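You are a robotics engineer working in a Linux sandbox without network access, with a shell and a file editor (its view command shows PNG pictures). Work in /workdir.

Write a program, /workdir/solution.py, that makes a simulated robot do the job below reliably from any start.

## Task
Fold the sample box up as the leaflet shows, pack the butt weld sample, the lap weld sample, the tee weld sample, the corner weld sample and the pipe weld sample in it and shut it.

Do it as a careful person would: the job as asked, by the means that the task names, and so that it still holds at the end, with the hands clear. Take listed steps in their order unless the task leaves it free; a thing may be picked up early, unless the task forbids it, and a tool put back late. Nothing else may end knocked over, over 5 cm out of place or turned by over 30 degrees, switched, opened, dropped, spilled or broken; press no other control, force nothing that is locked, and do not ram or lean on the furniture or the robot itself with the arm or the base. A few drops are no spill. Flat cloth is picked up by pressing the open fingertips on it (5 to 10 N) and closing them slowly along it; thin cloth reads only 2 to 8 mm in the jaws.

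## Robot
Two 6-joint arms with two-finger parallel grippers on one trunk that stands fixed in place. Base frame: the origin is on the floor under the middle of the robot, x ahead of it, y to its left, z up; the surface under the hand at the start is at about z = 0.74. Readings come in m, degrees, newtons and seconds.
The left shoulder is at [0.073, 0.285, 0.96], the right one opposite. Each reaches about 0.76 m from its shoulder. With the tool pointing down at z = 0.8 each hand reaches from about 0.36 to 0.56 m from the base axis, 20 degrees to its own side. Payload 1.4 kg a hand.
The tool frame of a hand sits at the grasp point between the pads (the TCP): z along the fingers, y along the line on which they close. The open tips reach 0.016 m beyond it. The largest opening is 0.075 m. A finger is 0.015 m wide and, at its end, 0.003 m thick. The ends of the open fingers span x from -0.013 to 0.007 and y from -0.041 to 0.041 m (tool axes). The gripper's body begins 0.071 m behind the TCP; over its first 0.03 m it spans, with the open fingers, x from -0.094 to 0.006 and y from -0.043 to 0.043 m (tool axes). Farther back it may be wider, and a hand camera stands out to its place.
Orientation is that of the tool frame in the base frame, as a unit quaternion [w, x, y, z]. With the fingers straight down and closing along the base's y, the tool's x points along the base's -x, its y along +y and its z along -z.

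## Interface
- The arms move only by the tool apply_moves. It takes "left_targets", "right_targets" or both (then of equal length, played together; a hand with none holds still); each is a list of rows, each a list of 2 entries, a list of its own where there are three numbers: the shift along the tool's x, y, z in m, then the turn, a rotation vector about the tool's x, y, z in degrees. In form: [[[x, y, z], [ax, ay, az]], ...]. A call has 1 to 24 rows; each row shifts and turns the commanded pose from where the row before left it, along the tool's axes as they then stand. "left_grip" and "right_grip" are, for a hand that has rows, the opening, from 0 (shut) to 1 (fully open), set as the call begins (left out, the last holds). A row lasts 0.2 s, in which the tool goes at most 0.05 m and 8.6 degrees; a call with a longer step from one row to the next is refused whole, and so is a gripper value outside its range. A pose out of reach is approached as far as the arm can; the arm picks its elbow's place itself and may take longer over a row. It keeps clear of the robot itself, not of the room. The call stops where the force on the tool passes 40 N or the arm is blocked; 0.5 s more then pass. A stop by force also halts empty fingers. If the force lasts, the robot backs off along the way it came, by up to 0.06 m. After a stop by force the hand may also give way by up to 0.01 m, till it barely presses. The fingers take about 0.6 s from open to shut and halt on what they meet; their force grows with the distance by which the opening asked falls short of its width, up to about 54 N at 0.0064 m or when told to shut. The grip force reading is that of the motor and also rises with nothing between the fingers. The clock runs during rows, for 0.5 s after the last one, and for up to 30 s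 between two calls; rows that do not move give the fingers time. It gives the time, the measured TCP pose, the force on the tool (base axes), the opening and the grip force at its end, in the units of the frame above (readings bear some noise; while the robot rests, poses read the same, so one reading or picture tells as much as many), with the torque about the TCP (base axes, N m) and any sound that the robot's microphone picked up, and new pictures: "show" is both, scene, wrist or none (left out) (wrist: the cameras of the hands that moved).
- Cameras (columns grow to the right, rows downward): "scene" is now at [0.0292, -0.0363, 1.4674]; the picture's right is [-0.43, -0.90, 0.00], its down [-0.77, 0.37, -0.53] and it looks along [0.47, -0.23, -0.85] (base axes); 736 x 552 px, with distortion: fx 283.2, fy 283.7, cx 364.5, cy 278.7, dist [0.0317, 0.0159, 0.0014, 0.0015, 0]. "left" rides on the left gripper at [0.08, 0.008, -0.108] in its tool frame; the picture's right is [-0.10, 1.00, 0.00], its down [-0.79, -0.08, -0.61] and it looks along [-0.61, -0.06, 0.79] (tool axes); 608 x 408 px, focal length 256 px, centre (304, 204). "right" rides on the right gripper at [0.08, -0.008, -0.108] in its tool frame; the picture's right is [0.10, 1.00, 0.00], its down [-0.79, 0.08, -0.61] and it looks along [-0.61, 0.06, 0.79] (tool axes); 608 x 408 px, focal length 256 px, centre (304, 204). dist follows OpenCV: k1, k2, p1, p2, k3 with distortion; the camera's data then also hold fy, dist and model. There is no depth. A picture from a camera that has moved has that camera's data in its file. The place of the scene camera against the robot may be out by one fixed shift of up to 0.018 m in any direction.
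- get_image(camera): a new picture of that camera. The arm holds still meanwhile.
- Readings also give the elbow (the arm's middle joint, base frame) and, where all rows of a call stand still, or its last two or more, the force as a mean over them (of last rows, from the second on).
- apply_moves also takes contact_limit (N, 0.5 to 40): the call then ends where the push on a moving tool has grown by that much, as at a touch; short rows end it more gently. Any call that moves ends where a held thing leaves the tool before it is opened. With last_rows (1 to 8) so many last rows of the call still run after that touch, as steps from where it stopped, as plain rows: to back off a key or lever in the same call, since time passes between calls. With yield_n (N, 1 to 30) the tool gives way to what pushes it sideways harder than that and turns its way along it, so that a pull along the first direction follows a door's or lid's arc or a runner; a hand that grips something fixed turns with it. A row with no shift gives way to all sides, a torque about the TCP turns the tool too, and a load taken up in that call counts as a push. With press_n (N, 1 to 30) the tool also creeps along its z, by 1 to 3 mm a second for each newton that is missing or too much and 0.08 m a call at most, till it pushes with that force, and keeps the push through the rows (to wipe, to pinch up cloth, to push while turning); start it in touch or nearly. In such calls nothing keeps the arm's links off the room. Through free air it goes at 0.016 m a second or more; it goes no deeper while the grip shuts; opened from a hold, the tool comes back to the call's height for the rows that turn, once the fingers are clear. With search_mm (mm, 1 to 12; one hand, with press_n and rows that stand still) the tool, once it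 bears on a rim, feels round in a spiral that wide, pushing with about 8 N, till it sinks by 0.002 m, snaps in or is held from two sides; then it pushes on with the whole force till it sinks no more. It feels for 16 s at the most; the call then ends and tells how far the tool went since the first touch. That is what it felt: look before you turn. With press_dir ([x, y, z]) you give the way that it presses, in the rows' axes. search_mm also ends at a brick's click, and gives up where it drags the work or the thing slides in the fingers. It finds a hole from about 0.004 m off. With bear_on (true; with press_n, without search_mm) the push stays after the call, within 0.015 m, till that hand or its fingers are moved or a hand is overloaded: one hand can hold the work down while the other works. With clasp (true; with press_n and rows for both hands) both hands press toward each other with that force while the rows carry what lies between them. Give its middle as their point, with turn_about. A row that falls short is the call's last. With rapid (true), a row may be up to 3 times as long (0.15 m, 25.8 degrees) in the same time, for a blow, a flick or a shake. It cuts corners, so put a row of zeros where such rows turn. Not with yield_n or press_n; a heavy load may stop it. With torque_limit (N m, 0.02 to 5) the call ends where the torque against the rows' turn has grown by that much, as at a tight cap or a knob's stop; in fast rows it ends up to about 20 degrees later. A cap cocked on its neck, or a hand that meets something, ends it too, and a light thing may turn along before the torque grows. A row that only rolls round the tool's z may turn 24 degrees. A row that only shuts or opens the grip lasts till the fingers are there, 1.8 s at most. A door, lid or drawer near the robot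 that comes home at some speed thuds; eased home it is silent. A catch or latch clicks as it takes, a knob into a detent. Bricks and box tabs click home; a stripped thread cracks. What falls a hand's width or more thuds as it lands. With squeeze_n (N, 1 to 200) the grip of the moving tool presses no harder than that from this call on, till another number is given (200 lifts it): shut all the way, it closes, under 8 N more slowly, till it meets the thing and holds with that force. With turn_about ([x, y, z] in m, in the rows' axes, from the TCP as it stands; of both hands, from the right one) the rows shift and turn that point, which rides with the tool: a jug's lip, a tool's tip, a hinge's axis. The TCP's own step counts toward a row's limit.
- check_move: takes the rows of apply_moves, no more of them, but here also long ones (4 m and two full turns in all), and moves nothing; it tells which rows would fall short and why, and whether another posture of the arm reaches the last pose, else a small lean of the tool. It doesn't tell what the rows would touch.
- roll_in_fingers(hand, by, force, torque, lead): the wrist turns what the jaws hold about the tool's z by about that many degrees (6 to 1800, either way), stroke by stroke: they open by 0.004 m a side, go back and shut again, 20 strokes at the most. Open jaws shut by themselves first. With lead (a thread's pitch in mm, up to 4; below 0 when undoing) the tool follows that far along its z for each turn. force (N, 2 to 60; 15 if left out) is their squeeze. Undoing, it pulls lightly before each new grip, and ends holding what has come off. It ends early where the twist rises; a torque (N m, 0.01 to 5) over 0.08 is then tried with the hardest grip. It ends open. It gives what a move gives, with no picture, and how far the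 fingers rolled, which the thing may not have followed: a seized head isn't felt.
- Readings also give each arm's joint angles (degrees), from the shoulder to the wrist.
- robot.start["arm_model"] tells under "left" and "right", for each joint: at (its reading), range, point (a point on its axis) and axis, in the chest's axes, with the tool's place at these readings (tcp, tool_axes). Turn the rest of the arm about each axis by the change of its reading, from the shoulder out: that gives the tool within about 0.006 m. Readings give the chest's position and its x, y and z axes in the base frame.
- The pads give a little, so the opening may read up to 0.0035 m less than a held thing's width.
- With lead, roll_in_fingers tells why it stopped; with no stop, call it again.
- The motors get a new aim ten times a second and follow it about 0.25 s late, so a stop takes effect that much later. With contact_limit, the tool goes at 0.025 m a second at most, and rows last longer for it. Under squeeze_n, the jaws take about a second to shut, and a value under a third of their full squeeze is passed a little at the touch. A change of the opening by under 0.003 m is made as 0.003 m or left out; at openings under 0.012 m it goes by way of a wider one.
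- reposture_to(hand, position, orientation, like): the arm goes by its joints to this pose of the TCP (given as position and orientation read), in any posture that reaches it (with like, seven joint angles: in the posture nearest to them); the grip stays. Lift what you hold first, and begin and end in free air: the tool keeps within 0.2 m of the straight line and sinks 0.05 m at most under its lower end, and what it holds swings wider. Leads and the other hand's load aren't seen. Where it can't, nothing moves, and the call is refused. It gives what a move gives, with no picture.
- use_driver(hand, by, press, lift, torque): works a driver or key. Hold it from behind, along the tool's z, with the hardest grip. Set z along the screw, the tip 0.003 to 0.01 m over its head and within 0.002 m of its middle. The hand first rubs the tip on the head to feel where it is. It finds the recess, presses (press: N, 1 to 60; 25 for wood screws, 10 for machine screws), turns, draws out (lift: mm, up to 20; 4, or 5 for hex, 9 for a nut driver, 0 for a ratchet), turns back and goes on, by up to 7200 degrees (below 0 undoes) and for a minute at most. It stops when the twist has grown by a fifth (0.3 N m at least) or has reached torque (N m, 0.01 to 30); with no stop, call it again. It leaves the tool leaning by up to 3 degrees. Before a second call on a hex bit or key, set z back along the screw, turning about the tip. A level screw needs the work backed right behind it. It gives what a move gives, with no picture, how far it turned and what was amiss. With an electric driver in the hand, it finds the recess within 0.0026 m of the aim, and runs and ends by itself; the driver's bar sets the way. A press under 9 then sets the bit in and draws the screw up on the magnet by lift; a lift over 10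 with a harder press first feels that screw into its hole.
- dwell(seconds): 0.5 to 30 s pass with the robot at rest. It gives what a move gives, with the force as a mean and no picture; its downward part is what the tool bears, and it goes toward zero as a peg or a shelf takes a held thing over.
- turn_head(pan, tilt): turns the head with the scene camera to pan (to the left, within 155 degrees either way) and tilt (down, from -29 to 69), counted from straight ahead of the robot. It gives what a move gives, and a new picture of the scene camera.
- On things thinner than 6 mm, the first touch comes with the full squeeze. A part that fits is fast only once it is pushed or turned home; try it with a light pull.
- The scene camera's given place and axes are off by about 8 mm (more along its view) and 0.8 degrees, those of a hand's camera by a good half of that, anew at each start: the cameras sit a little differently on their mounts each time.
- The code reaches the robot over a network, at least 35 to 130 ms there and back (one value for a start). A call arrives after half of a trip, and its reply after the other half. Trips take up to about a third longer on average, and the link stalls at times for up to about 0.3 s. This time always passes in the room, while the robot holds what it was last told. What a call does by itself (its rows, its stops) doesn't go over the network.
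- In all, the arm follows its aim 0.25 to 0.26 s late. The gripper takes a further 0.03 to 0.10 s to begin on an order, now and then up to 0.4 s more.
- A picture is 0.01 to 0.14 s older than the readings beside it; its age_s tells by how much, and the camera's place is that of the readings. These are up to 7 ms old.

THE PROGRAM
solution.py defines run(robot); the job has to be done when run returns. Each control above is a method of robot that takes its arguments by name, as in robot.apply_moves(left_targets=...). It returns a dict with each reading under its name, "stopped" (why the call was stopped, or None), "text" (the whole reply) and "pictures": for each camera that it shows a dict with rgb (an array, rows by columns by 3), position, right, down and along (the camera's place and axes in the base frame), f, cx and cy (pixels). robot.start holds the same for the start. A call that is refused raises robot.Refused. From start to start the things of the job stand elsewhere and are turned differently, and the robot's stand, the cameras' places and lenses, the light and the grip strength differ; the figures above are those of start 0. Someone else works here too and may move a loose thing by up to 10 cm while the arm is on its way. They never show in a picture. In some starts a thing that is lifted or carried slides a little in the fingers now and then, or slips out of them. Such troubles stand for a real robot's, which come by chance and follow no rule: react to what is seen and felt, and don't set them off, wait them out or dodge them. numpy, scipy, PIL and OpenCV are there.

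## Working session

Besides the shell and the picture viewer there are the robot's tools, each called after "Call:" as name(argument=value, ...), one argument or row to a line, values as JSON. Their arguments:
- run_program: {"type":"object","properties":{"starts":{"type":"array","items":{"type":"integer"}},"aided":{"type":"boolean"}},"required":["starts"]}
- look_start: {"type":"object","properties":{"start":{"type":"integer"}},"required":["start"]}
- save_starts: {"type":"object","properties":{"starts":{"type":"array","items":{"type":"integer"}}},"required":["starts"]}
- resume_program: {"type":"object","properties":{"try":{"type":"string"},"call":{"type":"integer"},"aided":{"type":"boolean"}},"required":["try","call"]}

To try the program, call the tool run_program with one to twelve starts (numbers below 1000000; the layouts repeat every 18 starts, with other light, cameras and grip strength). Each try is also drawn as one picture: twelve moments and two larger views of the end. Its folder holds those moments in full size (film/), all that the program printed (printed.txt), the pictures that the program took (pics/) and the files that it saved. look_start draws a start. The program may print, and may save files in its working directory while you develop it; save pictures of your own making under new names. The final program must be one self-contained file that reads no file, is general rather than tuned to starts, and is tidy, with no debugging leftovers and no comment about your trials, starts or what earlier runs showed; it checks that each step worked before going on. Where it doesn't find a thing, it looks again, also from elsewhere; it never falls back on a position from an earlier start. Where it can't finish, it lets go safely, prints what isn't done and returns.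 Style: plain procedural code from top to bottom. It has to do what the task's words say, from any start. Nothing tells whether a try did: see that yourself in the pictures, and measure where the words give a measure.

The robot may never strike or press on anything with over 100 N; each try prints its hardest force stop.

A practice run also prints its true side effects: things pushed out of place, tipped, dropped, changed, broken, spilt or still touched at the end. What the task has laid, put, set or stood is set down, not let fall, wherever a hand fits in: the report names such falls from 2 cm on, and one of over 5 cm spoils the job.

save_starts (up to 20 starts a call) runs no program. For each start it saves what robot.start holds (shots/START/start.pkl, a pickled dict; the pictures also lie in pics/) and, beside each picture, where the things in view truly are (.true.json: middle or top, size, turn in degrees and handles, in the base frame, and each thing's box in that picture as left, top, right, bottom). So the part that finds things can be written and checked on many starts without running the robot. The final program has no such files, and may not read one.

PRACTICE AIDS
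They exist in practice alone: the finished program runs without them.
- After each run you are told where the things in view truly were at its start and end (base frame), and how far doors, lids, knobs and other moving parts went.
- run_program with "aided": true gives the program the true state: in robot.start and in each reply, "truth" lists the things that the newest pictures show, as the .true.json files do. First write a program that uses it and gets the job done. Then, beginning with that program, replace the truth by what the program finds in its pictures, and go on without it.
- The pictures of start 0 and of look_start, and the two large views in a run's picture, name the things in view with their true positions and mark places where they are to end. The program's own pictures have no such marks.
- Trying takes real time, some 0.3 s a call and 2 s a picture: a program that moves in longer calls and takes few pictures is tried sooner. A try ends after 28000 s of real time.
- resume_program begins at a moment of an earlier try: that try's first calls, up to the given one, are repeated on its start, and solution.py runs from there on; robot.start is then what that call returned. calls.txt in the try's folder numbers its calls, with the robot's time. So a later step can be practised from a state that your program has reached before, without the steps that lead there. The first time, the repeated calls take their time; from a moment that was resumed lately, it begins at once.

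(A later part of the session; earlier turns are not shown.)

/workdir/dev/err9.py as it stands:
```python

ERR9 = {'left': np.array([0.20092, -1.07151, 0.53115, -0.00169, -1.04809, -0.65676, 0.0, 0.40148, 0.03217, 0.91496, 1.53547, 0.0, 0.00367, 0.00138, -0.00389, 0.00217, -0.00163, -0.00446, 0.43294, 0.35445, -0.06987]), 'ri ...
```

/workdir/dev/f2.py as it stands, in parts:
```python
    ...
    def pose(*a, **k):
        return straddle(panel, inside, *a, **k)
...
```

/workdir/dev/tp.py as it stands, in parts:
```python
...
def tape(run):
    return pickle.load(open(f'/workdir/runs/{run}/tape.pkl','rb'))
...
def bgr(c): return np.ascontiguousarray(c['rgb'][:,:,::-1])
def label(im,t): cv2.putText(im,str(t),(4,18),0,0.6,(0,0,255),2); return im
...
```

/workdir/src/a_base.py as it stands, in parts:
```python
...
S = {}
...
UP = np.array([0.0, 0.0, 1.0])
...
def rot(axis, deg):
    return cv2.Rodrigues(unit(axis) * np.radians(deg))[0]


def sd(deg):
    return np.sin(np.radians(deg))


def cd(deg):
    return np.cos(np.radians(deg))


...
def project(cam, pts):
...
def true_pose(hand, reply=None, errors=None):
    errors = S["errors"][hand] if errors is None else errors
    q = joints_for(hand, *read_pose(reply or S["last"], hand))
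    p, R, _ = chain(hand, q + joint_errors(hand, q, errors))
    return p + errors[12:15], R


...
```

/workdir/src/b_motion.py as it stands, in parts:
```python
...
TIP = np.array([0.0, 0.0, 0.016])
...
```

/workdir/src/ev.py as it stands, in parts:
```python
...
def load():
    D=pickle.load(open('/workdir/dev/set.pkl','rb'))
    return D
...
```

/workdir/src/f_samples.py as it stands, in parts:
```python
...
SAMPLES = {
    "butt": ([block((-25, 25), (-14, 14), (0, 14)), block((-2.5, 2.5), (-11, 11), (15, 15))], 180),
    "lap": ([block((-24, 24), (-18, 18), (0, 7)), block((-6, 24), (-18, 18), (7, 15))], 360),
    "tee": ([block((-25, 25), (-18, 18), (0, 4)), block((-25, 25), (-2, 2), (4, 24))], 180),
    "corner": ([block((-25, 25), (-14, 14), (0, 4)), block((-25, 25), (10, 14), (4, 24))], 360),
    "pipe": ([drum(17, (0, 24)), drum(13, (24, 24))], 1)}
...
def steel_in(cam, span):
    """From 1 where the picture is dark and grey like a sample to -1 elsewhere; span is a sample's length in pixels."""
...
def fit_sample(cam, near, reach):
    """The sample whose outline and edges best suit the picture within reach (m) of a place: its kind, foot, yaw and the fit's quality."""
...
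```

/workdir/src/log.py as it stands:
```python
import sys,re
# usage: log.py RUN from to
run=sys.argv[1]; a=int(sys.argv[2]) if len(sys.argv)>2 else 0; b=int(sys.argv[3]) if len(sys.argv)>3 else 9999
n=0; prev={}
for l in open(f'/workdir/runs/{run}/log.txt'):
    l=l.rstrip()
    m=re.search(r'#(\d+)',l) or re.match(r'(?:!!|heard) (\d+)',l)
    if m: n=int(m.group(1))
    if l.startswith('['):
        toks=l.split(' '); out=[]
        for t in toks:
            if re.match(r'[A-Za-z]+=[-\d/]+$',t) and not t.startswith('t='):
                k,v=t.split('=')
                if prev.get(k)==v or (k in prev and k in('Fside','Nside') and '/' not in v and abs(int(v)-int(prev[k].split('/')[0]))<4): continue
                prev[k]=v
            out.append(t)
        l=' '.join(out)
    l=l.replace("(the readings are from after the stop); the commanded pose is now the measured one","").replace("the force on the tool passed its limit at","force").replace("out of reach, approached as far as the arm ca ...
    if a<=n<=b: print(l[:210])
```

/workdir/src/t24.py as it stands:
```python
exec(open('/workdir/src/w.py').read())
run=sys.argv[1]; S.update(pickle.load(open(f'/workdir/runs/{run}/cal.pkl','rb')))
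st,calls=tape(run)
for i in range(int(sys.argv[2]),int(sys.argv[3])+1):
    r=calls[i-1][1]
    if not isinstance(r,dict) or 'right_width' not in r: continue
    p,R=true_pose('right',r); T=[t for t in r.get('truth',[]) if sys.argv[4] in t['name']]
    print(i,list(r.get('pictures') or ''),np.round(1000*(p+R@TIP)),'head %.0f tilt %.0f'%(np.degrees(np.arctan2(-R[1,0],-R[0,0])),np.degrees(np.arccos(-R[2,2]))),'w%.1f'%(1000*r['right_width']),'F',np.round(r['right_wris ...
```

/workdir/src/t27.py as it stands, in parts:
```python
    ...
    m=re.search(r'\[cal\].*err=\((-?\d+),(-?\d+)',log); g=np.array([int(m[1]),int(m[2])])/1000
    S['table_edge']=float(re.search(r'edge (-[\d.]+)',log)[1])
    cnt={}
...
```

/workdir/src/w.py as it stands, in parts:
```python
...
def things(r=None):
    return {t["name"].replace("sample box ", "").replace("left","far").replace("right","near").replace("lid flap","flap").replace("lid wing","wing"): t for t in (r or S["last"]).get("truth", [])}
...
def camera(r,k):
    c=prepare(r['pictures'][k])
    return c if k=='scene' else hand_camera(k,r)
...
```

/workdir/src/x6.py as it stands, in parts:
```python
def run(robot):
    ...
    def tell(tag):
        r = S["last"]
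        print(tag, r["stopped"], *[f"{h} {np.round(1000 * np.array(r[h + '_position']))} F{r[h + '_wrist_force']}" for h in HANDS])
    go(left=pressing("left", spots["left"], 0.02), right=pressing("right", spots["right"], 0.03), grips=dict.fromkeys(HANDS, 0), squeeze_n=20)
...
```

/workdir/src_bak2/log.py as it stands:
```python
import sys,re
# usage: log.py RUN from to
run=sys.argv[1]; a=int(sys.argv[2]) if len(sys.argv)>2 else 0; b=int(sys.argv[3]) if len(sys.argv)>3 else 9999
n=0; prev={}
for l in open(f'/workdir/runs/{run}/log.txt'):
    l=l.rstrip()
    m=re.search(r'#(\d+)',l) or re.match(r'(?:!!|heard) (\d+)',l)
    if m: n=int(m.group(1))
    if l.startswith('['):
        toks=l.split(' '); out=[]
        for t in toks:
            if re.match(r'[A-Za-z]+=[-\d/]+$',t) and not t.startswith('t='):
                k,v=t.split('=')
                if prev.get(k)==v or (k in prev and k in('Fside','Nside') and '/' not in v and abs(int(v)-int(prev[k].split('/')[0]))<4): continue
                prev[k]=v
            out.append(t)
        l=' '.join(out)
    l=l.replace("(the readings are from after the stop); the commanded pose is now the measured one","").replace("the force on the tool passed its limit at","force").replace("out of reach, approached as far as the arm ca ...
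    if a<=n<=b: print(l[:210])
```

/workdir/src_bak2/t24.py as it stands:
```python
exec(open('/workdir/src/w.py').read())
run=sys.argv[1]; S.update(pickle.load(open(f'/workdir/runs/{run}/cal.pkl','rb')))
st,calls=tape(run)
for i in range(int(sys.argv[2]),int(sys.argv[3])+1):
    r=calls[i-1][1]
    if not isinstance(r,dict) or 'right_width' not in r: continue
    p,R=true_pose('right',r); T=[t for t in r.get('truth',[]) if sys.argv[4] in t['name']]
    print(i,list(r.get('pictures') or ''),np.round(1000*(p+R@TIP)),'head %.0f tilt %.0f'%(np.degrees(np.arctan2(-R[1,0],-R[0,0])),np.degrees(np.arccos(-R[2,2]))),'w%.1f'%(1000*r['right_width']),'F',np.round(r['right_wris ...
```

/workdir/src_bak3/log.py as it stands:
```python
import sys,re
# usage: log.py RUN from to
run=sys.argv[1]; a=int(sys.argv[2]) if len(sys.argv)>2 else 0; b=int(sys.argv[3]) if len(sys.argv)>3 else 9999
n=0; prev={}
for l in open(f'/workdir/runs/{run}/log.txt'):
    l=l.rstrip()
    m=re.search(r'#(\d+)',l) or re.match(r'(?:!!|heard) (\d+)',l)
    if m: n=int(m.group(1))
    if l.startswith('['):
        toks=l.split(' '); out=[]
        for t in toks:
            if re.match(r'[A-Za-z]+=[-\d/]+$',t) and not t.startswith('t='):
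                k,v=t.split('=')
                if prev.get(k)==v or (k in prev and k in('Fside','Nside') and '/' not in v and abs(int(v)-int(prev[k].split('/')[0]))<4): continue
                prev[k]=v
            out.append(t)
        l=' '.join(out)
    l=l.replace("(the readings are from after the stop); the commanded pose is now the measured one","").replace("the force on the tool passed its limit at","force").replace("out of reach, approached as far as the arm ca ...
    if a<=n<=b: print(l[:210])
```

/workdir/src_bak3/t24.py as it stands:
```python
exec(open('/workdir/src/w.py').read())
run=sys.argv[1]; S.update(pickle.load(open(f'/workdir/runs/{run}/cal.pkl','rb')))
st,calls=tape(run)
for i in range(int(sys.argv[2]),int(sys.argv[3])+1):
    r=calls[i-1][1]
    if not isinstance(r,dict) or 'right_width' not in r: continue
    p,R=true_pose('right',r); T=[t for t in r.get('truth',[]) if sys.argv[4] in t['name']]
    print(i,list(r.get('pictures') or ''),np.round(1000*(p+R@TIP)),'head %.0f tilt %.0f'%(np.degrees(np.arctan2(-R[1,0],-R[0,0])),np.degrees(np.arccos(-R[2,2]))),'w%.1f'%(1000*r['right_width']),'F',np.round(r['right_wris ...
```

```bash
cd /workdir/src; python3 log.py 063_start29 280 385 | cut -c1-200; python3 t24.py 063_start29 316 345 lap | cut -c1-130;  python3 t24.py 063_start29 351 359 pipe | cut -c1-130
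```

```text
[r ok 227/0.59] #284 t=694 box=(370,144,4.4) err=(-3,6,0.4) backW=18 flap=56/60
[r ok 253/0.53] #291 t=708 box=(342,126,-0.3) err=(-1,6,0.7) backW=19
  pick #296 butt(490,-172,0,y12,q1.01)~10 {'heading': 12.0, 'tilt': 20.0, 'width': 0.0278}
[r ok 168/0.65] #297 t=725 box=(340,127,-0.2) err=(-3,7,0.8)
  down #302 [0.393 0.147 0.743] 90 22
[r BAD 8/0.03] #303 t=736 box=(340,127,-0.2) err=(-3,7,0.8)
[r ok 241/0.54] #304 t=740 box=(344,124,-0.7) err=(1,4,0.3)
  contents 1 None
  pick #310 tee(327,-291,0,y174,q0.93)~10 {'heading': 354.0, 'tilt': 20.0, 'width': 0.0352}
[r ok 159/0.64] #311 t=762 box=(340,127,-0.1) err=(-3,7,0.9)
  down #316 [0.292 0.147 0.743] 90 18
[r ok 167/0.57] #317 t=773 box=(340,125,-0.9) err=(-0,4,0.1)
  contents 2 None
pack a sample: the fingers are empty
[r ok 235/0.49] #329 t=798 box=(338,126,-0.8) err=(-2,5,0.2) backW=20
[r ok 158/0.53] #330 t=803 box=(339,125,-0.8) err=(-1,4,0.2)
  contents 2 None
  samples edge -0.423 corner(643,-226,0,y102,q0.83)~6 lap(430,-271,10,y90,q0.80)~8 pipe(686,-317,0,y0,q0.78)~10
  pick #343 corner(431,-295,10,y174,q0.60)~lap4 {'heading': 354.0, 'tilt': 20.0, 'width': 0.0274}
[r ok 152/0.61] #344 t=855 box=(336,126,-0.4) err=(-4,5,0.6)
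  down #349 [0.388 0.09  0.743] 90 18
[r ok 150/0.52] #350 t=865 box=(338,125,-0.8) err=(-2,4,0.2)
  contents 3 None
pack a sample: the fingers are empty
[r ok 239/0.51] #362 t=891 box=(337,126,-0.7) err=(-3,5,0.3)
[r ok 154/0.52] #363 t=896 box=(339,125,-0.7) err=(-1,4,0.3)
  contents 4 None
  samples edge -0.423 corner(643,-225,0,y96,q0.82)~7
  pick #372 corner(642,-221,0,y102,q1.00)~8 {'heading': 372.0, 'tilt': 28.0, 'width': 0.0496}
[r ok 144/0.56] #373 t=925 box=(337,126,-0.4) err=(-3,5,0.6)
  down #378 [0.295 0.091 0.743] 90 18
[r ok 151/0.52] #379 t=936 box=(340,126,-0.9) err=(-0,5,0.1)
  contents 5 None
[r ok 223/0.52] #381 t=943 box=(338,126,-1.1) err=(-2,5,-0.1) backW=17 flap=58
316 [] [291. 147. 823.] head 90 tilt 18 w46.2 F [-0.  0. -0.] [(array([ 434., -278.,  758.]), 0)]
317 ['right'] [340.  75. 869.] head 93 tilt 22 w46.2 F [1. 2. 0.] [(array([ 434., -278.,  758.]), 0)]
318 ['right'] [ 620. -312.  821.] head -1 tilt 28 w75.1 F [ 0. -0.  1.] [(array([ 434., -278.,  758.]), 0)]
319 [] [ 635. -313.  779.] head -1 tilt 27 w58.8 F [-3.  0.  0.] [(array([ 434., -278.,  758.]), 0)]
320 [] [ 652. -312.  742.] head -0 tilt 28 w58.8 F [-1. -0.  1.] [(array([ 434., -278.,  758.]), 0)]
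321 [] [ 652. -312.  742.] head -0 tilt 28 w0.0 F [-0.  0. -0.] [(array([ 434., -278.,  758.]), 0)]
322 [] [ 650. -311.  758.] head -0 tilt 27 w0.0 F [-0. -0. -2.] [(array([ 434., -278.,  758.]), 0)]
323 [] [ 647. -314.  753.] head -1 tilt 27 w21.8 F [0. 0. 0.] [(array([ 434., -278.,  758.]), 0)]
324 [] [ 624. -314.  812.] head -1 tilt 27 w21.8 F [3. 1. 0.] [(array([ 434., -278.,  758.]), 0)]
325 [] [ 274. -330.  933.] head -0 tilt 1 w21.8 F [ 0.  1. -0.] [(array([ 434., -278.,  758.]), 0), (array([ 335., -139.,  824.]),
326 [] [ 269. -330.  934.] head -0 tilt 0 w21.8 F [ 1.  1. -0.] [(array([ 434., -278.,  758.]), 0), (array([ 335., -139.,  824.]),
327 [] [ 269. -330.  932.] head -0 tilt 1 w21.8 F [-1.  1. -0.] [(array([ 434., -278.,  758.]), 0), (array([ 335., -139.,  824.]),
329 ['right'] [250. -34. 908.] head -1 tilt 15 w21.8 F [-0. -2. -0.] [(array([ 434., -278.,  758.]), 0), (array([ 335., -139.,  82
330 ['right'] [335.  74. 874.] head 92 tilt 23 w21.8 F [-2. -2. -0.] [(array([ 434., -278.,  758.]), 0)]
331 ['right'] [ 284. -299.  977.] head 0 tilt 0 w75.1 F [-1. -0. -1.] [(array([ 434., -278.,  758.]), 0), (array([ 335., -139.,  8
332 ['right'] [ 383. -300.  958.] head -0 tilt 6 w75.1 F [-3. -0. -1.] [(array([ 434., -278.,  758.]), 0), (array([ 335., -139.,  
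333 ['right'] [ 503. -302.  939.] head 0 tilt 16 w75.1 F [-4.  0. -1.] [(array([ 434., -278.,  758.]), 0), (array([ 335., -139.,  
334 ['right'] [ 604. -304.  933.] head 0 tilt 28 w75.1 F [-5. -0. -2.] [(array([ 434., -278.,  758.]), 0), (array([ 335., -139.,  
335 ['right'] [ 428. -284.  835.] head 90 tilt 20 w75.1 F [-0.  0. -0.] [(array([ 434., -278.,  758.]), 0), (array([ 335., -139., 
336 ['right'] [ 404. -292.  835.] head -6 tilt 19 w75.1 F [ 2.  0. -0.] [(array([ 434., -278.,  758.]), 0), (array([ 335., -139., 
337 ['right'] [ 429. -283.  837.] head 90 tilt 20 w75.1 F [-2.  1.  0.] [(array([ 434., -278.,  758.]), 0), (array([ 335., -139., 
338 ['right'] [ 403. -292.  837.] head -6 tilt 20 w75.1 F [ 2.  0. -0.] [(array([ 434., -278.,  758.]), 0), (array([ 335., -139., 
339 ['right'] [ 429. -282.  836.] head 90 tilt 20 w75.1 F [-2.  1.  0.] [(array([ 434., -278.,  758.]), 0), (array([ 335., -139., 
340 [] [ 418. -292.  792.] head -5 tilt 20 w57.7 F [ 1. -0.  1.] [(array([ 434., -278.,  758.]), 0), (array([ 335., -139.,  824.])
341 [] [ 426. -294.  758.] head -6 tilt 19 w57.3 F [-3.  1.  8.] [(array([ 435., -278.,  758.]), 0), (array([ 335., -139.,  824.])
342 [] [ 431. -292.  758.] head -6 tilt 21 w27.4 F [-1.  1.  7.] [(array([ 439., -290.,  758.]), 1), (array([ 335., -139.,  824.])
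343 [] [ 423. -293.  771.] head -6 tilt 18 w27.4 F [-0.  0. -3.] [(array([ 430., -291.,  769.]), 2), (array([ 335., -139.,  824.])
344 ['right'] [333.  71. 867.] head 92 tilt 22 w27.4 F [-0. -0. -1.] [(array([326.,  71., 863.]), 7)]
345 [] [385.  83. 809.] head 89 tilt 17 w27.4 F [-3. -3. -2.] [(array([374.,  81., 806.]), 4)]
351 ['right'] [ 647. -317.  818.] head -0 tilt 35 w75.1 F [0. 1. 1.] [(array([ 691., -325.,  752.]), 0)]
352 [] [ 664. -318.  777.] head -0 tilt 34 w57.7 F [-4.  0.  0.] [(array([ 691., -325.,  752.]), 0)]
353 [] [ 681. -319.  739.] head -0 tilt 34 w57.7 F [-3. -1.  1.] [(array([ 691., -325.,  752.]), 0)]
354 [] [ 681. -319.  739.] head -0 tilt 34 w0.0 F [-2.  0.  0.] [(array([ 706., -328.,  752.]), 0)]
355 [] [ 683. -319.  757.] head -0 tilt 34 w0.0 F [-0.  0. -1.] [(array([ 706., -328.,  752.]), 0)]
356 [] [ 683. -319.  755.] head -0 tilt 34 w21.8 F [-4.  0. -0.] [(array([ 706., -328.,  752.]), 0)]
357 [] [ 657. -319.  809.] head -0 tilt 34 w21.8 F [ 3.  0. -0.] [(array([ 706., -328.,  752.]), 0)]
358 [] [ 275. -330.  934.] head -0 tilt 1 w21.8 F [1. 0. 0.] [(array([ 706., -328.,  752.]), 0)]
359 [] [ 270. -330.  934.] head -0 tilt 0 w21.8 F [1. 1. 0.] [(array([ 706., -328.,  752.]), 0)]
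```

```bash
cd /workdir/src; cat > t40.py <<'EOF'
exec(open('/workdir/src/w.py').read())
import glob,re
def overhang(cam, pose, tilt):
    p, R = pose
    back = R @ [cd(tilt), 0, -sd(tilt)]
    reach = np.arange(0.05, -0.005, -0.001)
    points = p + R @ (TIP + [0.005, 0, 0]) + reach[:, None, None] * back + np.arange(-2, 3)[:, None] * 0.002 * R[:, 1]
    tint = map_coordinates(cam["tint"], project(cam, points).T[::-1], order=1, mode="nearest").reshape(len(reach), -1)
    return reach, np.median(tint, axis=1), points
out=[]; ims=[]
for run in sorted(sum([glob.glob(f'/workdir/runs/{a}_start*') for a in sys.argv[1:]],[])):
    run=os.path.basename(run)
    try: st,calls=tape(run); S.update(pickle.load(open(f'/workdir/runs/{run}/cal.pkl','rb'))); log=open(f'/workdir/runs/{run}/log.txt').read()
    except Exception as e: continue
    for m in re.finditer(r"pick #(\d+) (\w+)\((-?\d+),(-?\d+).*?'heading': (\S+), 'tilt': (\S+), 'width': (\S+)}\n\[r \w+ \S+ #(\d+)",log):
        n,kind,x,y,heading,tilt,w,k=m.groups(); n,k=int(n),int(k); tilt=float(tilt); w=float(w)
        r=calls[k-1][1]
        if k>n+2 or k<240 or 'right' not in r.get('pictures',{}): continue
        cam=camera(r,'right'); pose=true_pose('right',r)
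        reach,t,pts=overhang(cam,pose,tilt)
        steel=np.convolve(t<0.25,np.ones(5),'valid')>=5
        rear=1000*reach[steel.argmax()] if steel.any() else np.nan
        T=things(r); c=min((v for q,v in T.items() if 'weld' in q),key=lambda v:np.linalg.norm(v['centre']-pose[0]))
        name=c['name'].split()[0]; half=17 if name=='pipe' else 25 if w<0.042 else {'butt':14,'corner':14}.get(name,18)
        ahead=half-rear; nominal=11-0.24*tilt
        rel=pose[1].T@(c['centre']-pose[0]-pose[1]@(TIP+[0.005,0,0])); tr=-1000*(rel[0]*cd(tilt)-rel[2]*sd(tilt))
        out.append((name=='pipe',tilt,np.hypot(float(x)-60,float(y)+300),ahead-nominal,tr-nominal))
        if abs(ahead-nominal)>7 or name=='pipe': print(run,k,name,f"tilt{tilt:.0f} w{1000*w:.0f} R{out[-1][2]:.0f} rear{rear:.0f} err{ahead-nominal:.0f} true{tr-nominal:.0f} t{c['tilt']}")
        if len(ims)<24 and (abs(ahead-nominal)>7 or len(out)%12==0):
            im=bgr(cam).copy(); px=project(cam,pts[steel.argmax()])
            for q in px: cv2.circle(im,tuple(np.int32(q)),1,(0,0,255),-1)
            ims.append(label(im[40:260,200:400].copy(),f"{run[1:3]}_{run[9:]} {k}"))
out=np.array(out); pickle.dump(out,open('/tmp/oh.pkl','wb'))
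for lo,hi in ((0,400),(400,520),(520,580),(580,620),(620,800)):
    m=(out[:,2]>=lo)&(out[:,2]<hi); print(lo,hi,m.sum(),'err %.1f +- %.1f'%(np.nanmean(out[m,3]),np.nanstd(out[m,3])),'true %.1f +- %.1f'%(np.nanmean(out[m,4]),np.nanstd(out[m,4])),'tilt',out[m,1].mean())
while len(ims)%6: ims.append(0*ims[0])
cv2.imwrite('/workdir/v/a.png',np.vstack([np.hstack(ims[i:i+6]) for i in range(0,len(ims),6)]))
EOF
python3 t40.py 061 062 063
```

```text
062_start0 290 pipe tilt20 w33 R511 rear8 err3 true5 t8
062_start0 305 corner tilt20 w27 R559 rear11 err8 true5 t8
062_start0 590 butt tilt45 w28 R683 rear-0 err25 true30 t28
062_start1 297 pipe tilt20 w32 R448 rear5 err6 true8 t8
062_start1 309 tee tilt20 w35 R502 rear5 err14 true9 t7
062_start1 321 lap tilt20 w36 R278 rear11 err8 true5 t7
062_start1 347 corner tilt20 w49 R201 rear-0 err8 true3 t7
062_start10 283 pipe tilt20 w34 R425 rear7 err4 true2 t22
062_start13 326 tee tilt20 w35 R323 rear8 err11 true6 t17
062_start13 338 lap tilt12 w36 R214 rear7 err10 true7 t11
062_start13 365 pipe tilt20 w32 R564 rear12 err-1 true4 t9
062_start14 347 lap tilt20 w36 R303 rear10 err9 true8 t8
062_start14 360 corner tilt20 w27 R391 rear9 err10 true7 t8
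062_start14 375 pipe tilt20 w33 R465 rear10 err1 true4 t9
062_start15 307 pipe tilt20 w32 R294 rearnan errnan true16 t7
062_start2 266 pipe tilt20 w33 R327 rear3 err8 true4 t8
062_start2 279 butt tilt20 w28 R388 rear7 err12 true1 t17
062_start27 266 tee tilt20 w35 R312 rear9 err10 true11 t7
062_start27 280 corner tilt20 w27 R518 rear8 err11 true9 t7
062_start27 304 pipe tilt20 w32 R226 rear-0 err11 true12 t9
062_start27 317 butt tilt20 w28 R437 rear7 err12 true12 t16
062_start35 307 pipe tilt20 w32 R575 rear-0 err11 true9 t7
062_start35 331 corner tilt20 w27 R278 rear9 err10 true5 t8
062_start4 291 corner tilt20 w27 R272 rear8 err11 true8 t8
062_start4 356 pipe tilt45 w32 R569 rear47 err-30 true-2 t31
062_start6 281 butt tilt20 w28 R312 rear10 err9 true4 t7
062_start6 353 pipe tilt28 w32 R610 rear13 err-0 true5 t11
062_start8 322 pipe tilt20 w33 R484 rear5 err6 true5 t7
063_start0 334 pipe tilt20 w32 R513 rear8 err3 true4 t8
063_start0 374 lap tilt20 w36 R379 rear2 err17 true-1 t8
063_start0 387 butt tilt45 w49 R681 rear41 err-27 true13 t27
063_start13 309 pipe tilt20 w32 R545 rear10 err1 true7 t8
063_start15 281 pipe tilt20 w33 R297 rear5 err6 true9 t7
063_start19 291 pipe tilt20 w33 R450 rear6 err5 true4 t7
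063_start2 274 pipe tilt20 w33 R331 rear8 err3 true1 t8
063_start2 347 tee tilt45 w50 R684 rear31 err-13 true4 t25
063_start21 275 pipe tilt20 w32 R394 rear6 err5 true11 t8
063_start21 300 corner tilt41 w27 R536 rear9 err15 true9 t38
063_start21 318 lap tilt4 w16 R336 rear7 err8 true-7 t83
063_start23 338 pipe tilt35 w33 R614 rear11 err3 true11 t16
063_start25 288 butt tilt20 w28 R283 rear11 err8 true3 t7
063_start25 300 tee tilt20 w35 R502 rear10 err9 true5 t7
063_start25 327 pipe tilt35 w33 R623 rear12 err2 true1 t16
063_start35 294 pipe tilt20 w33 R580 rear14 err-3 true2 t9
063_start35 306 corner tilt20 w27 R277 rear10 err9 true6 t7
063_start35 319 tee tilt45 w5 R666 rear47 err-22 true7 t26
063_start35 365 butt tilt45 w56 R412 rear41 err-27 true4 t25
063_start8 314 pipe tilt20 w33 R487 rear7 err4 true6 t8
0 400 43 err 5.6 +- 4.5 true 3.3 +- 4.8 tilt 18.13953488372093
400 520 34 err 3.4 +- 6.6 true 5.0 +- 4.8 tilt 23.08823529411765
520 580 18 err 0.4 +- 8.9 true 5.4 +- 3.8 tilt 23.88888888888889
580 620 10 err 1.7 +- 4.2 true 7.7 +- 3.9 tilt 30.0
620 800 6 err -6.6 +- 17.2 true 11.4 +- 9.4 tilt 43.333333333333336
```

View /workdir/v/a.png

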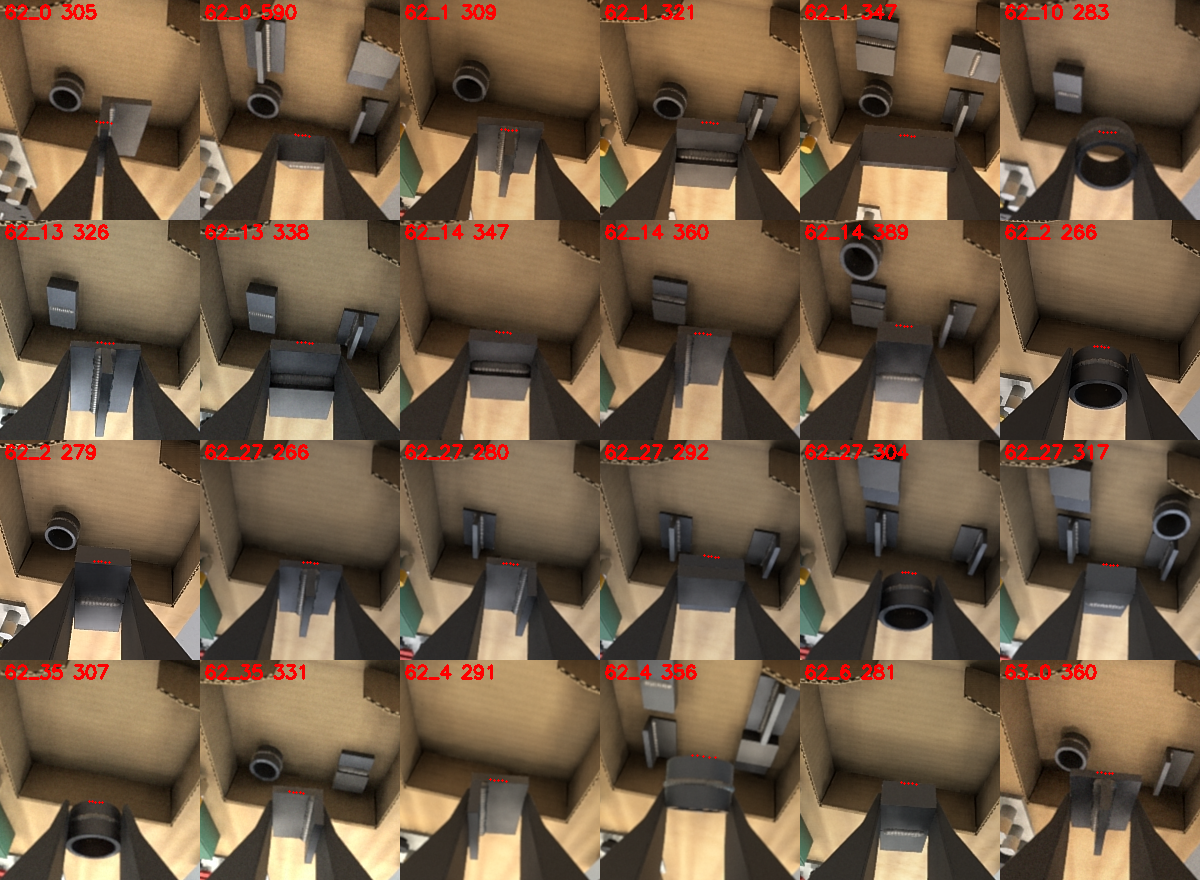

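```bash
cd /workdir/src; cat t27.py; cat > t41.py <<'EOF'
exec(open('/workdir/src/w.py').read())
ims=[]
for run,ks in (('063_start29',(335,336,338)),('063_start21',(308,309,311))):
    st,calls=tape(run); S.update(pickle.load(open(f'/workdir/runs/{run}/cal.pkl','rb'))); S['table_edge']=-0.43
    for k in ks:
        r=calls[k-1][1]; cam=camera(r,'right'); t=things(r)['lap weld sample']
        s=fit_sample(cam,t['centre'],0.028); print(run,k,s,t['centre'],t['yaw'])
        m=project(cam,t['centre'])[0].round(); K=3
        im=cv2.resize(cv2.getRectSubPix(bgr(cam),(130,130),tuple(m)),None,fx=K,fy=K,interpolation=cv2.INTER_CUBIC)
        st_=cv2.getRectSubPix(steel_in(cam,0.05*cam['f']/((t['centre']-cam['position'])@cam['along'])),(130,130),tuple(m))
        for part in SAMPLES[s['kind']][0]:
            px=(project(cam,s['foot']+part@rot(UP,s['yaw']).T)-m+65)*K
            cv2.polylines(im,[np.int32(px[len(px)//2:])],True,(0,0,255)); cv2.polylines(im,[cv2.convexHull(np.int32(px))],True,(0,255,0))
        ims.append(np.vstack([label(im,f"{k} {s['kind']} {s['quality']:.2f}"),cv2.resize(cv2.cvtColor(np.uint8(127*(st_+1)),cv2.COLOR_GRAY2BGR),(390,390))[::2,::2].repeat(2,1)]))
cv2.imwrite('/workdir/v/a.png',np.vstack([np.hstack(ims[:3]),np.hstack(ims[3:])]))
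EOF
python3 t41.py
```

```text
exec(open('/workdir/src/w.py').read())
import re
rows=[]
for run in sorted(os.listdir('/workdir/runs')):
    if run[:3] not in ('061','062') : continue
    try: S.update(pickle.load(open(f'/workdir/runs/{run}/cal.pkl','rb'))); st,calls=tape(run)
    except Exception as e: continue
    log=open(f'/workdir/runs/{run}/log.txt').read()
    m=re.search(r'\[cal\].*err=\((-?\d+),(-?\d+)',log); g=np.array([int(m[1]),int(m[2])])/1000
    S['table_edge']=float(re.search(r'edge (-[\d.]+)',log)[1])
    cnt={}
    for i,(n,r) in enumerate(calls):
        if i<30 or not isinstance(r,dict) or 'right' not in (r.get('pictures') or {}) or r['right_width']<0.073: continue
        p,R=true_pose('right',r); tip=p+R@TIP
        if tip[2]>0.86: continue
        aim=tip+0.07*R[:,2]
        T=[t for t in r['truth'] if 'weld sample' in t['name'] and apart(t['centre'],aim)<0.04]
        if not T: continue
        t=T[0]; key=t['name']; cnt[key]=cnt.get(key,0)+1
        if cnt[key]>4: continue
        prepare(r['pictures']['right']); cam=hand_camera('right',r)
        c=np.array(t['centre']); s=fit_sample(cam,c[:2]+g,0.028)
        h=np.degrees(np.arctan2(-R[1,0],-R[0,0])); tilt=np.degrees(np.arccos(-R[2,2]))
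        e=s['foot'][:2]-c[:2]-g; a=np.array([cd(h),sd(h)])
        rows.append((run,i+1,key.split()[0],s['kind'],tilt,h,np.hypot(c[0]-.06,c[1]+.3),1000*e@a,1000*e@[-a[1],a[0]],1000*(s['foot'][2]-.74),1000*(c[2]-.74),s['quality']))
    del calls
pickle.dump(rows,open('/tmp/rows.pkl','wb'))
A=np.array([r[4:] for r in rows])
for lo,hi in ((0,15),(15,24),(24,32),(32,40),(40,60)):
    k=(A[:,0]>=lo)&(A[:,0]<hi); print(lo,hi,k.sum(),'along %.1f±%.1f across %.1f±%.1f'%(A[k,3].mean(),A[k,3].std(),A[k,4].mean(),A[k,4].std()))
for r in rows:
    if r[4]>=32: print(r[0][2:],*r[1:4],*['%.0f'%x for x in r[4:6]],'%.2f'%r[6],*['%.0f'%x for x in r[7:11]],'%.2f'%r[11])
063_start29 335 {'kind': 'corner', 'foot': array([ 0.4312, -0.2969,  0.75  ]), 'yaw': 174, 'quality': 0.5192911028862} [0.434, -0.278, 0.758] 179.0
063_start29 336 {'kind': 'lap', 'foot': array([ 0.4296, -0.2682,  0.75  ]), 'yaw': 270, 'quality': 0.8158538937568665} [0.434, -0.278, 0.758] 179.0
063_start29 338 {'kind': 'lap', 'foot': array([ 0.4285, -0.2683,  0.75  ]), 'yaw': 270, 'quality': 0.7985399961471558} [0.434, -0.278, 0.758] 179.0
063_start21 308 {'kind': 'corner', 'foot': array([ 0.3798, -0.3738,  0.741 ]), 'yaw': 204, 'quality': 0.6379715800285339} [0.397, -0.377, 0.756] 46.0
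063_start21 309 {'kind': 'corner', 'foot': array([ 0.3917, -0.384 ,  0.74  ]), 'yaw': 312, 'quality': 0.6073504686355591} [0.397, -0.377, 0.756] 46.0
063_start21 311 {'kind': 'corner', 'foot': array([ 0.3846, -0.374 ,  0.741 ]), 'yaw': 222, 'quality': 0.6340806484222412} [0.397, -0.377, 0.756] 46.0
```

View /workdir/v/a.png

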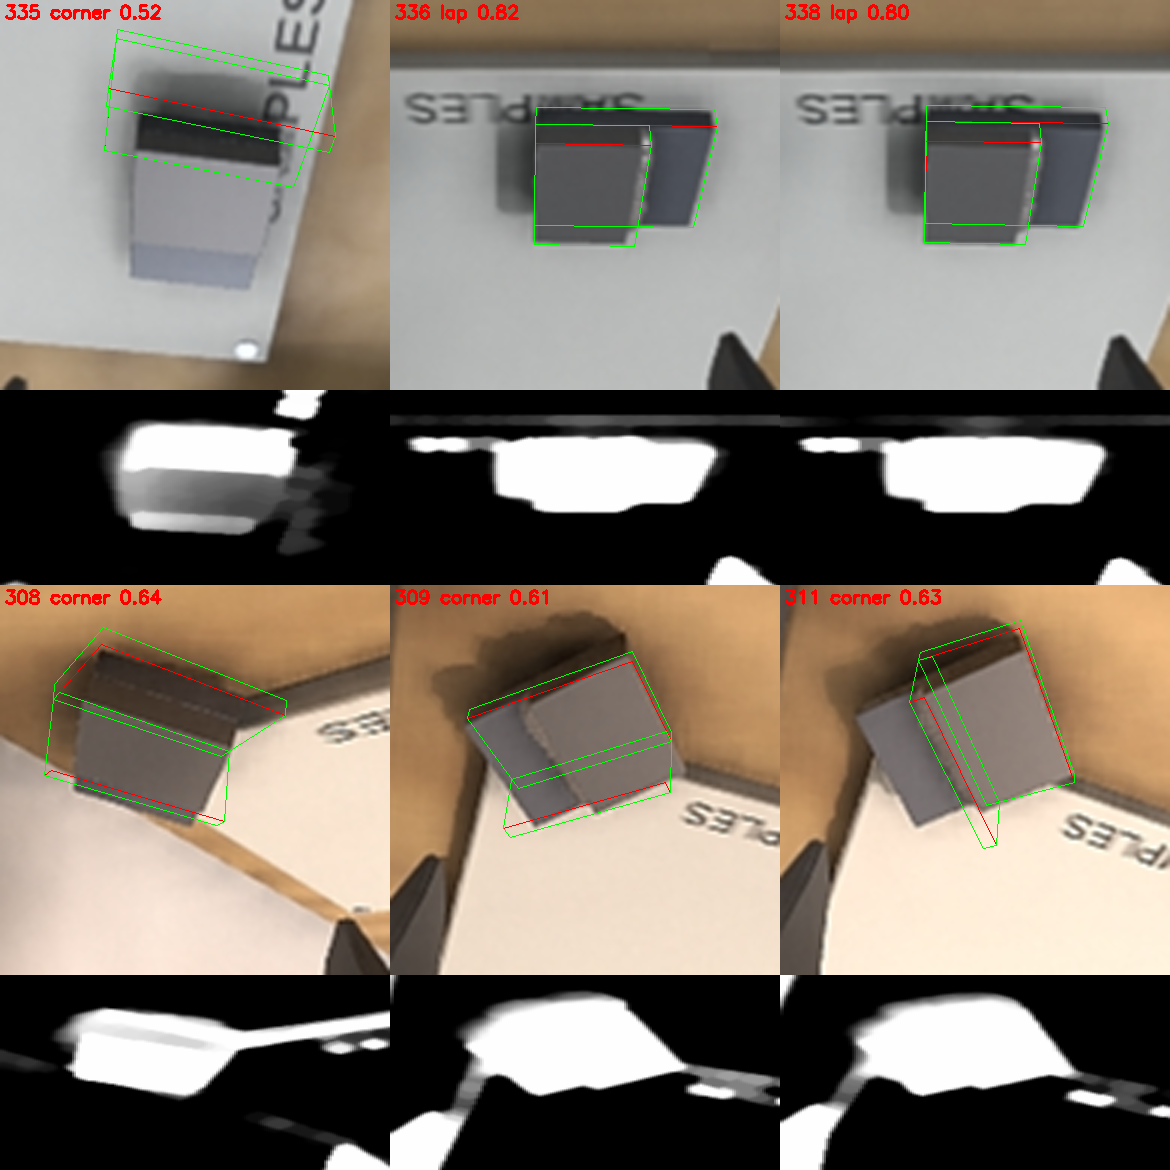

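```bash
cd /workdir/src; python3 log.py 063_start21 0 60 | cut -c1-220; python3 t24.py 063_start21 36 60 lap | cut -c1-120; grep -h -A1 "^  down" ../runs/06[23]_*/log.txt | grep -v "0.743" | grep down | wc -l
```

```text
[cal] #30 t=102 box=(338,124,-2.1) err=(-4,-7,-0.1)
  samples edge -0.438 tee(627,-303,0,y102,q0.88)~12 butt(508,-159,0,y30,q0.87)~13 lap(389,-385,3,y138,q0.82)~11 pipe(431,-126,0,y0,q0.78)~11 lap(587,-380,5,y156,q0.61)~cor13
  pick #40 pipe(435,-125,0,y0,q0.88)~11 {'heading': 30.0, 'tilt': 20.0, 'width': 0.0325}
  down #45 [ 0.456 -0.252  0.75 ] 10 20
[l ok 334/0.88] #57 t=164 box=(305,141,-0.6) err=(-4,-6,-0.6)
  dragged to [0.303 0.14  0.   ]
[l ok 312/0.80] #58 t=167 box=(306,141,-0.2) err=(-3,-6,-0.2) Fside=2
36 ['right'] [ 402. -138.  822.] head 30 tilt 19 w74.9 F [-1.  0.  0.] [(array([ 397., -377.,  756.]), 16), (array([ 332
37 [] [ 417. -132.  779.] head 30 tilt 19 w58.0 F [-1. -1. -1.] [(array([ 397., -377.,  756.]), 16), (array([ 332., -156
38 [] [ 429. -126.  744.] head 30 tilt 20 w58.0 F [-1.  0.  4.] [(array([ 397., -377.,  756.]), 16), (array([ 332., -156
39 [] [ 429. -123.  745.] head 30 tilt 20 w32.5 F [0. 1. 1.] [(array([ 397., -377.,  756.]), 16), (array([ 335., -160., 
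40 [] [ 432. -124.  764.] head 30 tilt 19 w32.5 F [ 1. -0. -1.] [(array([ 397., -377.,  756.]), 16), (array([ 335., -160
41 [] [ 451. -256.  788.] head 10 tilt 19 w32.5 F [-1. -1. -2.] [(array([ 397., -377.,  756.]), 16), (array([ 335., -160
42 [] [ 445. -257.  759.] head 10 tilt 19 w32.5 F [ 0. -0. -0.] [(array([ 397., -377.,  756.]), 16), (array([ 335., -160
43 [] [ 448. -256.  750.] head 10 tilt 19 w32.5 F [-1.  0.  5.] [(array([ 397., -377.,  756.]), 16), (array([ 335., -160
44 [] [ 448. -254.  752.] head 9 tilt 19 w43.7 F [-1. -0. -0.] [(array([ 397., -377.,  756.]), 16), (array([ 335., -160.
45 [] [ 457. -254.  836.] head 9 tilt 21 w43.7 F [-1.  1. -1.] [(array([ 397., -377.,  756.]), 16), (array([ 335., -160.
46 [] [ 278. -332.  933.] head -0 tilt 1 w43.7 F [ 0. -0.  0.] [(array([ 397., -377.,  756.]), 16), (array([ 335., -160.
48 [] [ 333. -117.  754.] head 90 tilt 13 w0.0 F [0. 1. 0.] [(array([ 397., -377.,  756.]), 16), (array([ 335., -160.,  
49 [] [ 336. -114.  744.] head 90 tilt 14 w0.0 F [ 1. -1.  8.] [(array([ 397., -377.,  756.]), 16), (array([ 335., -160.
50 [] [314. -99. 745.] head 91 tilt 13 w0.0 F [ 3. -1.  6.] [(array([ 397., -377.,  756.]), 16), (array([ 317., -147.,  
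52 [] [305. -92. 745.] head 90 tilt 13 w0.0 F [ 3. -1.  5.] [(array([ 397., -377.,  756.]), 16), (array([ 309., -140.,  
54 [] [308. -95. 746.] head 90 tilt 13 w0.0 F [-1. -0.  2.] [(array([ 397., -377.,  756.]), 16), (array([ 309., -140.,  
55 [] [315. -90. 862.] head 90 tilt 15 w0.0 F [ 0.  1. -1.] [(array([ 397., -377.,  756.]), 16), (array([ 309., -140.,  
56 [] [ 270. -331.  931.] head 1 tilt 0 w0.0 F [-2. -0. -0.] [(array([ 397., -377.,  756.]), 16), (array([ 309., -140., 
57 ['left'] [ 268. -332.  931.] head -0 tilt 1 w0.0 F [-0.  0. -1.] [(array([ 397., -377.,  756.]), 16)]
58 ['left'] [ 268. -332.  932.] head -0 tilt 1 w0.0 F [-1.  1. -1.] [(array([ 397., -377.,  756.]), 16)]
59 [] [ 268. -332.  932.] head -0 tilt 1 w0.0 F [-0.  0. -1.] [(array([ 397., -377.,  756.]), 16)]
60 [] [ 268. -332.  932.] head -0 tilt 1 w0.0 F [-1.  1. -1.] [(array([ 397., -377.,  756.]), 16)]
23
```

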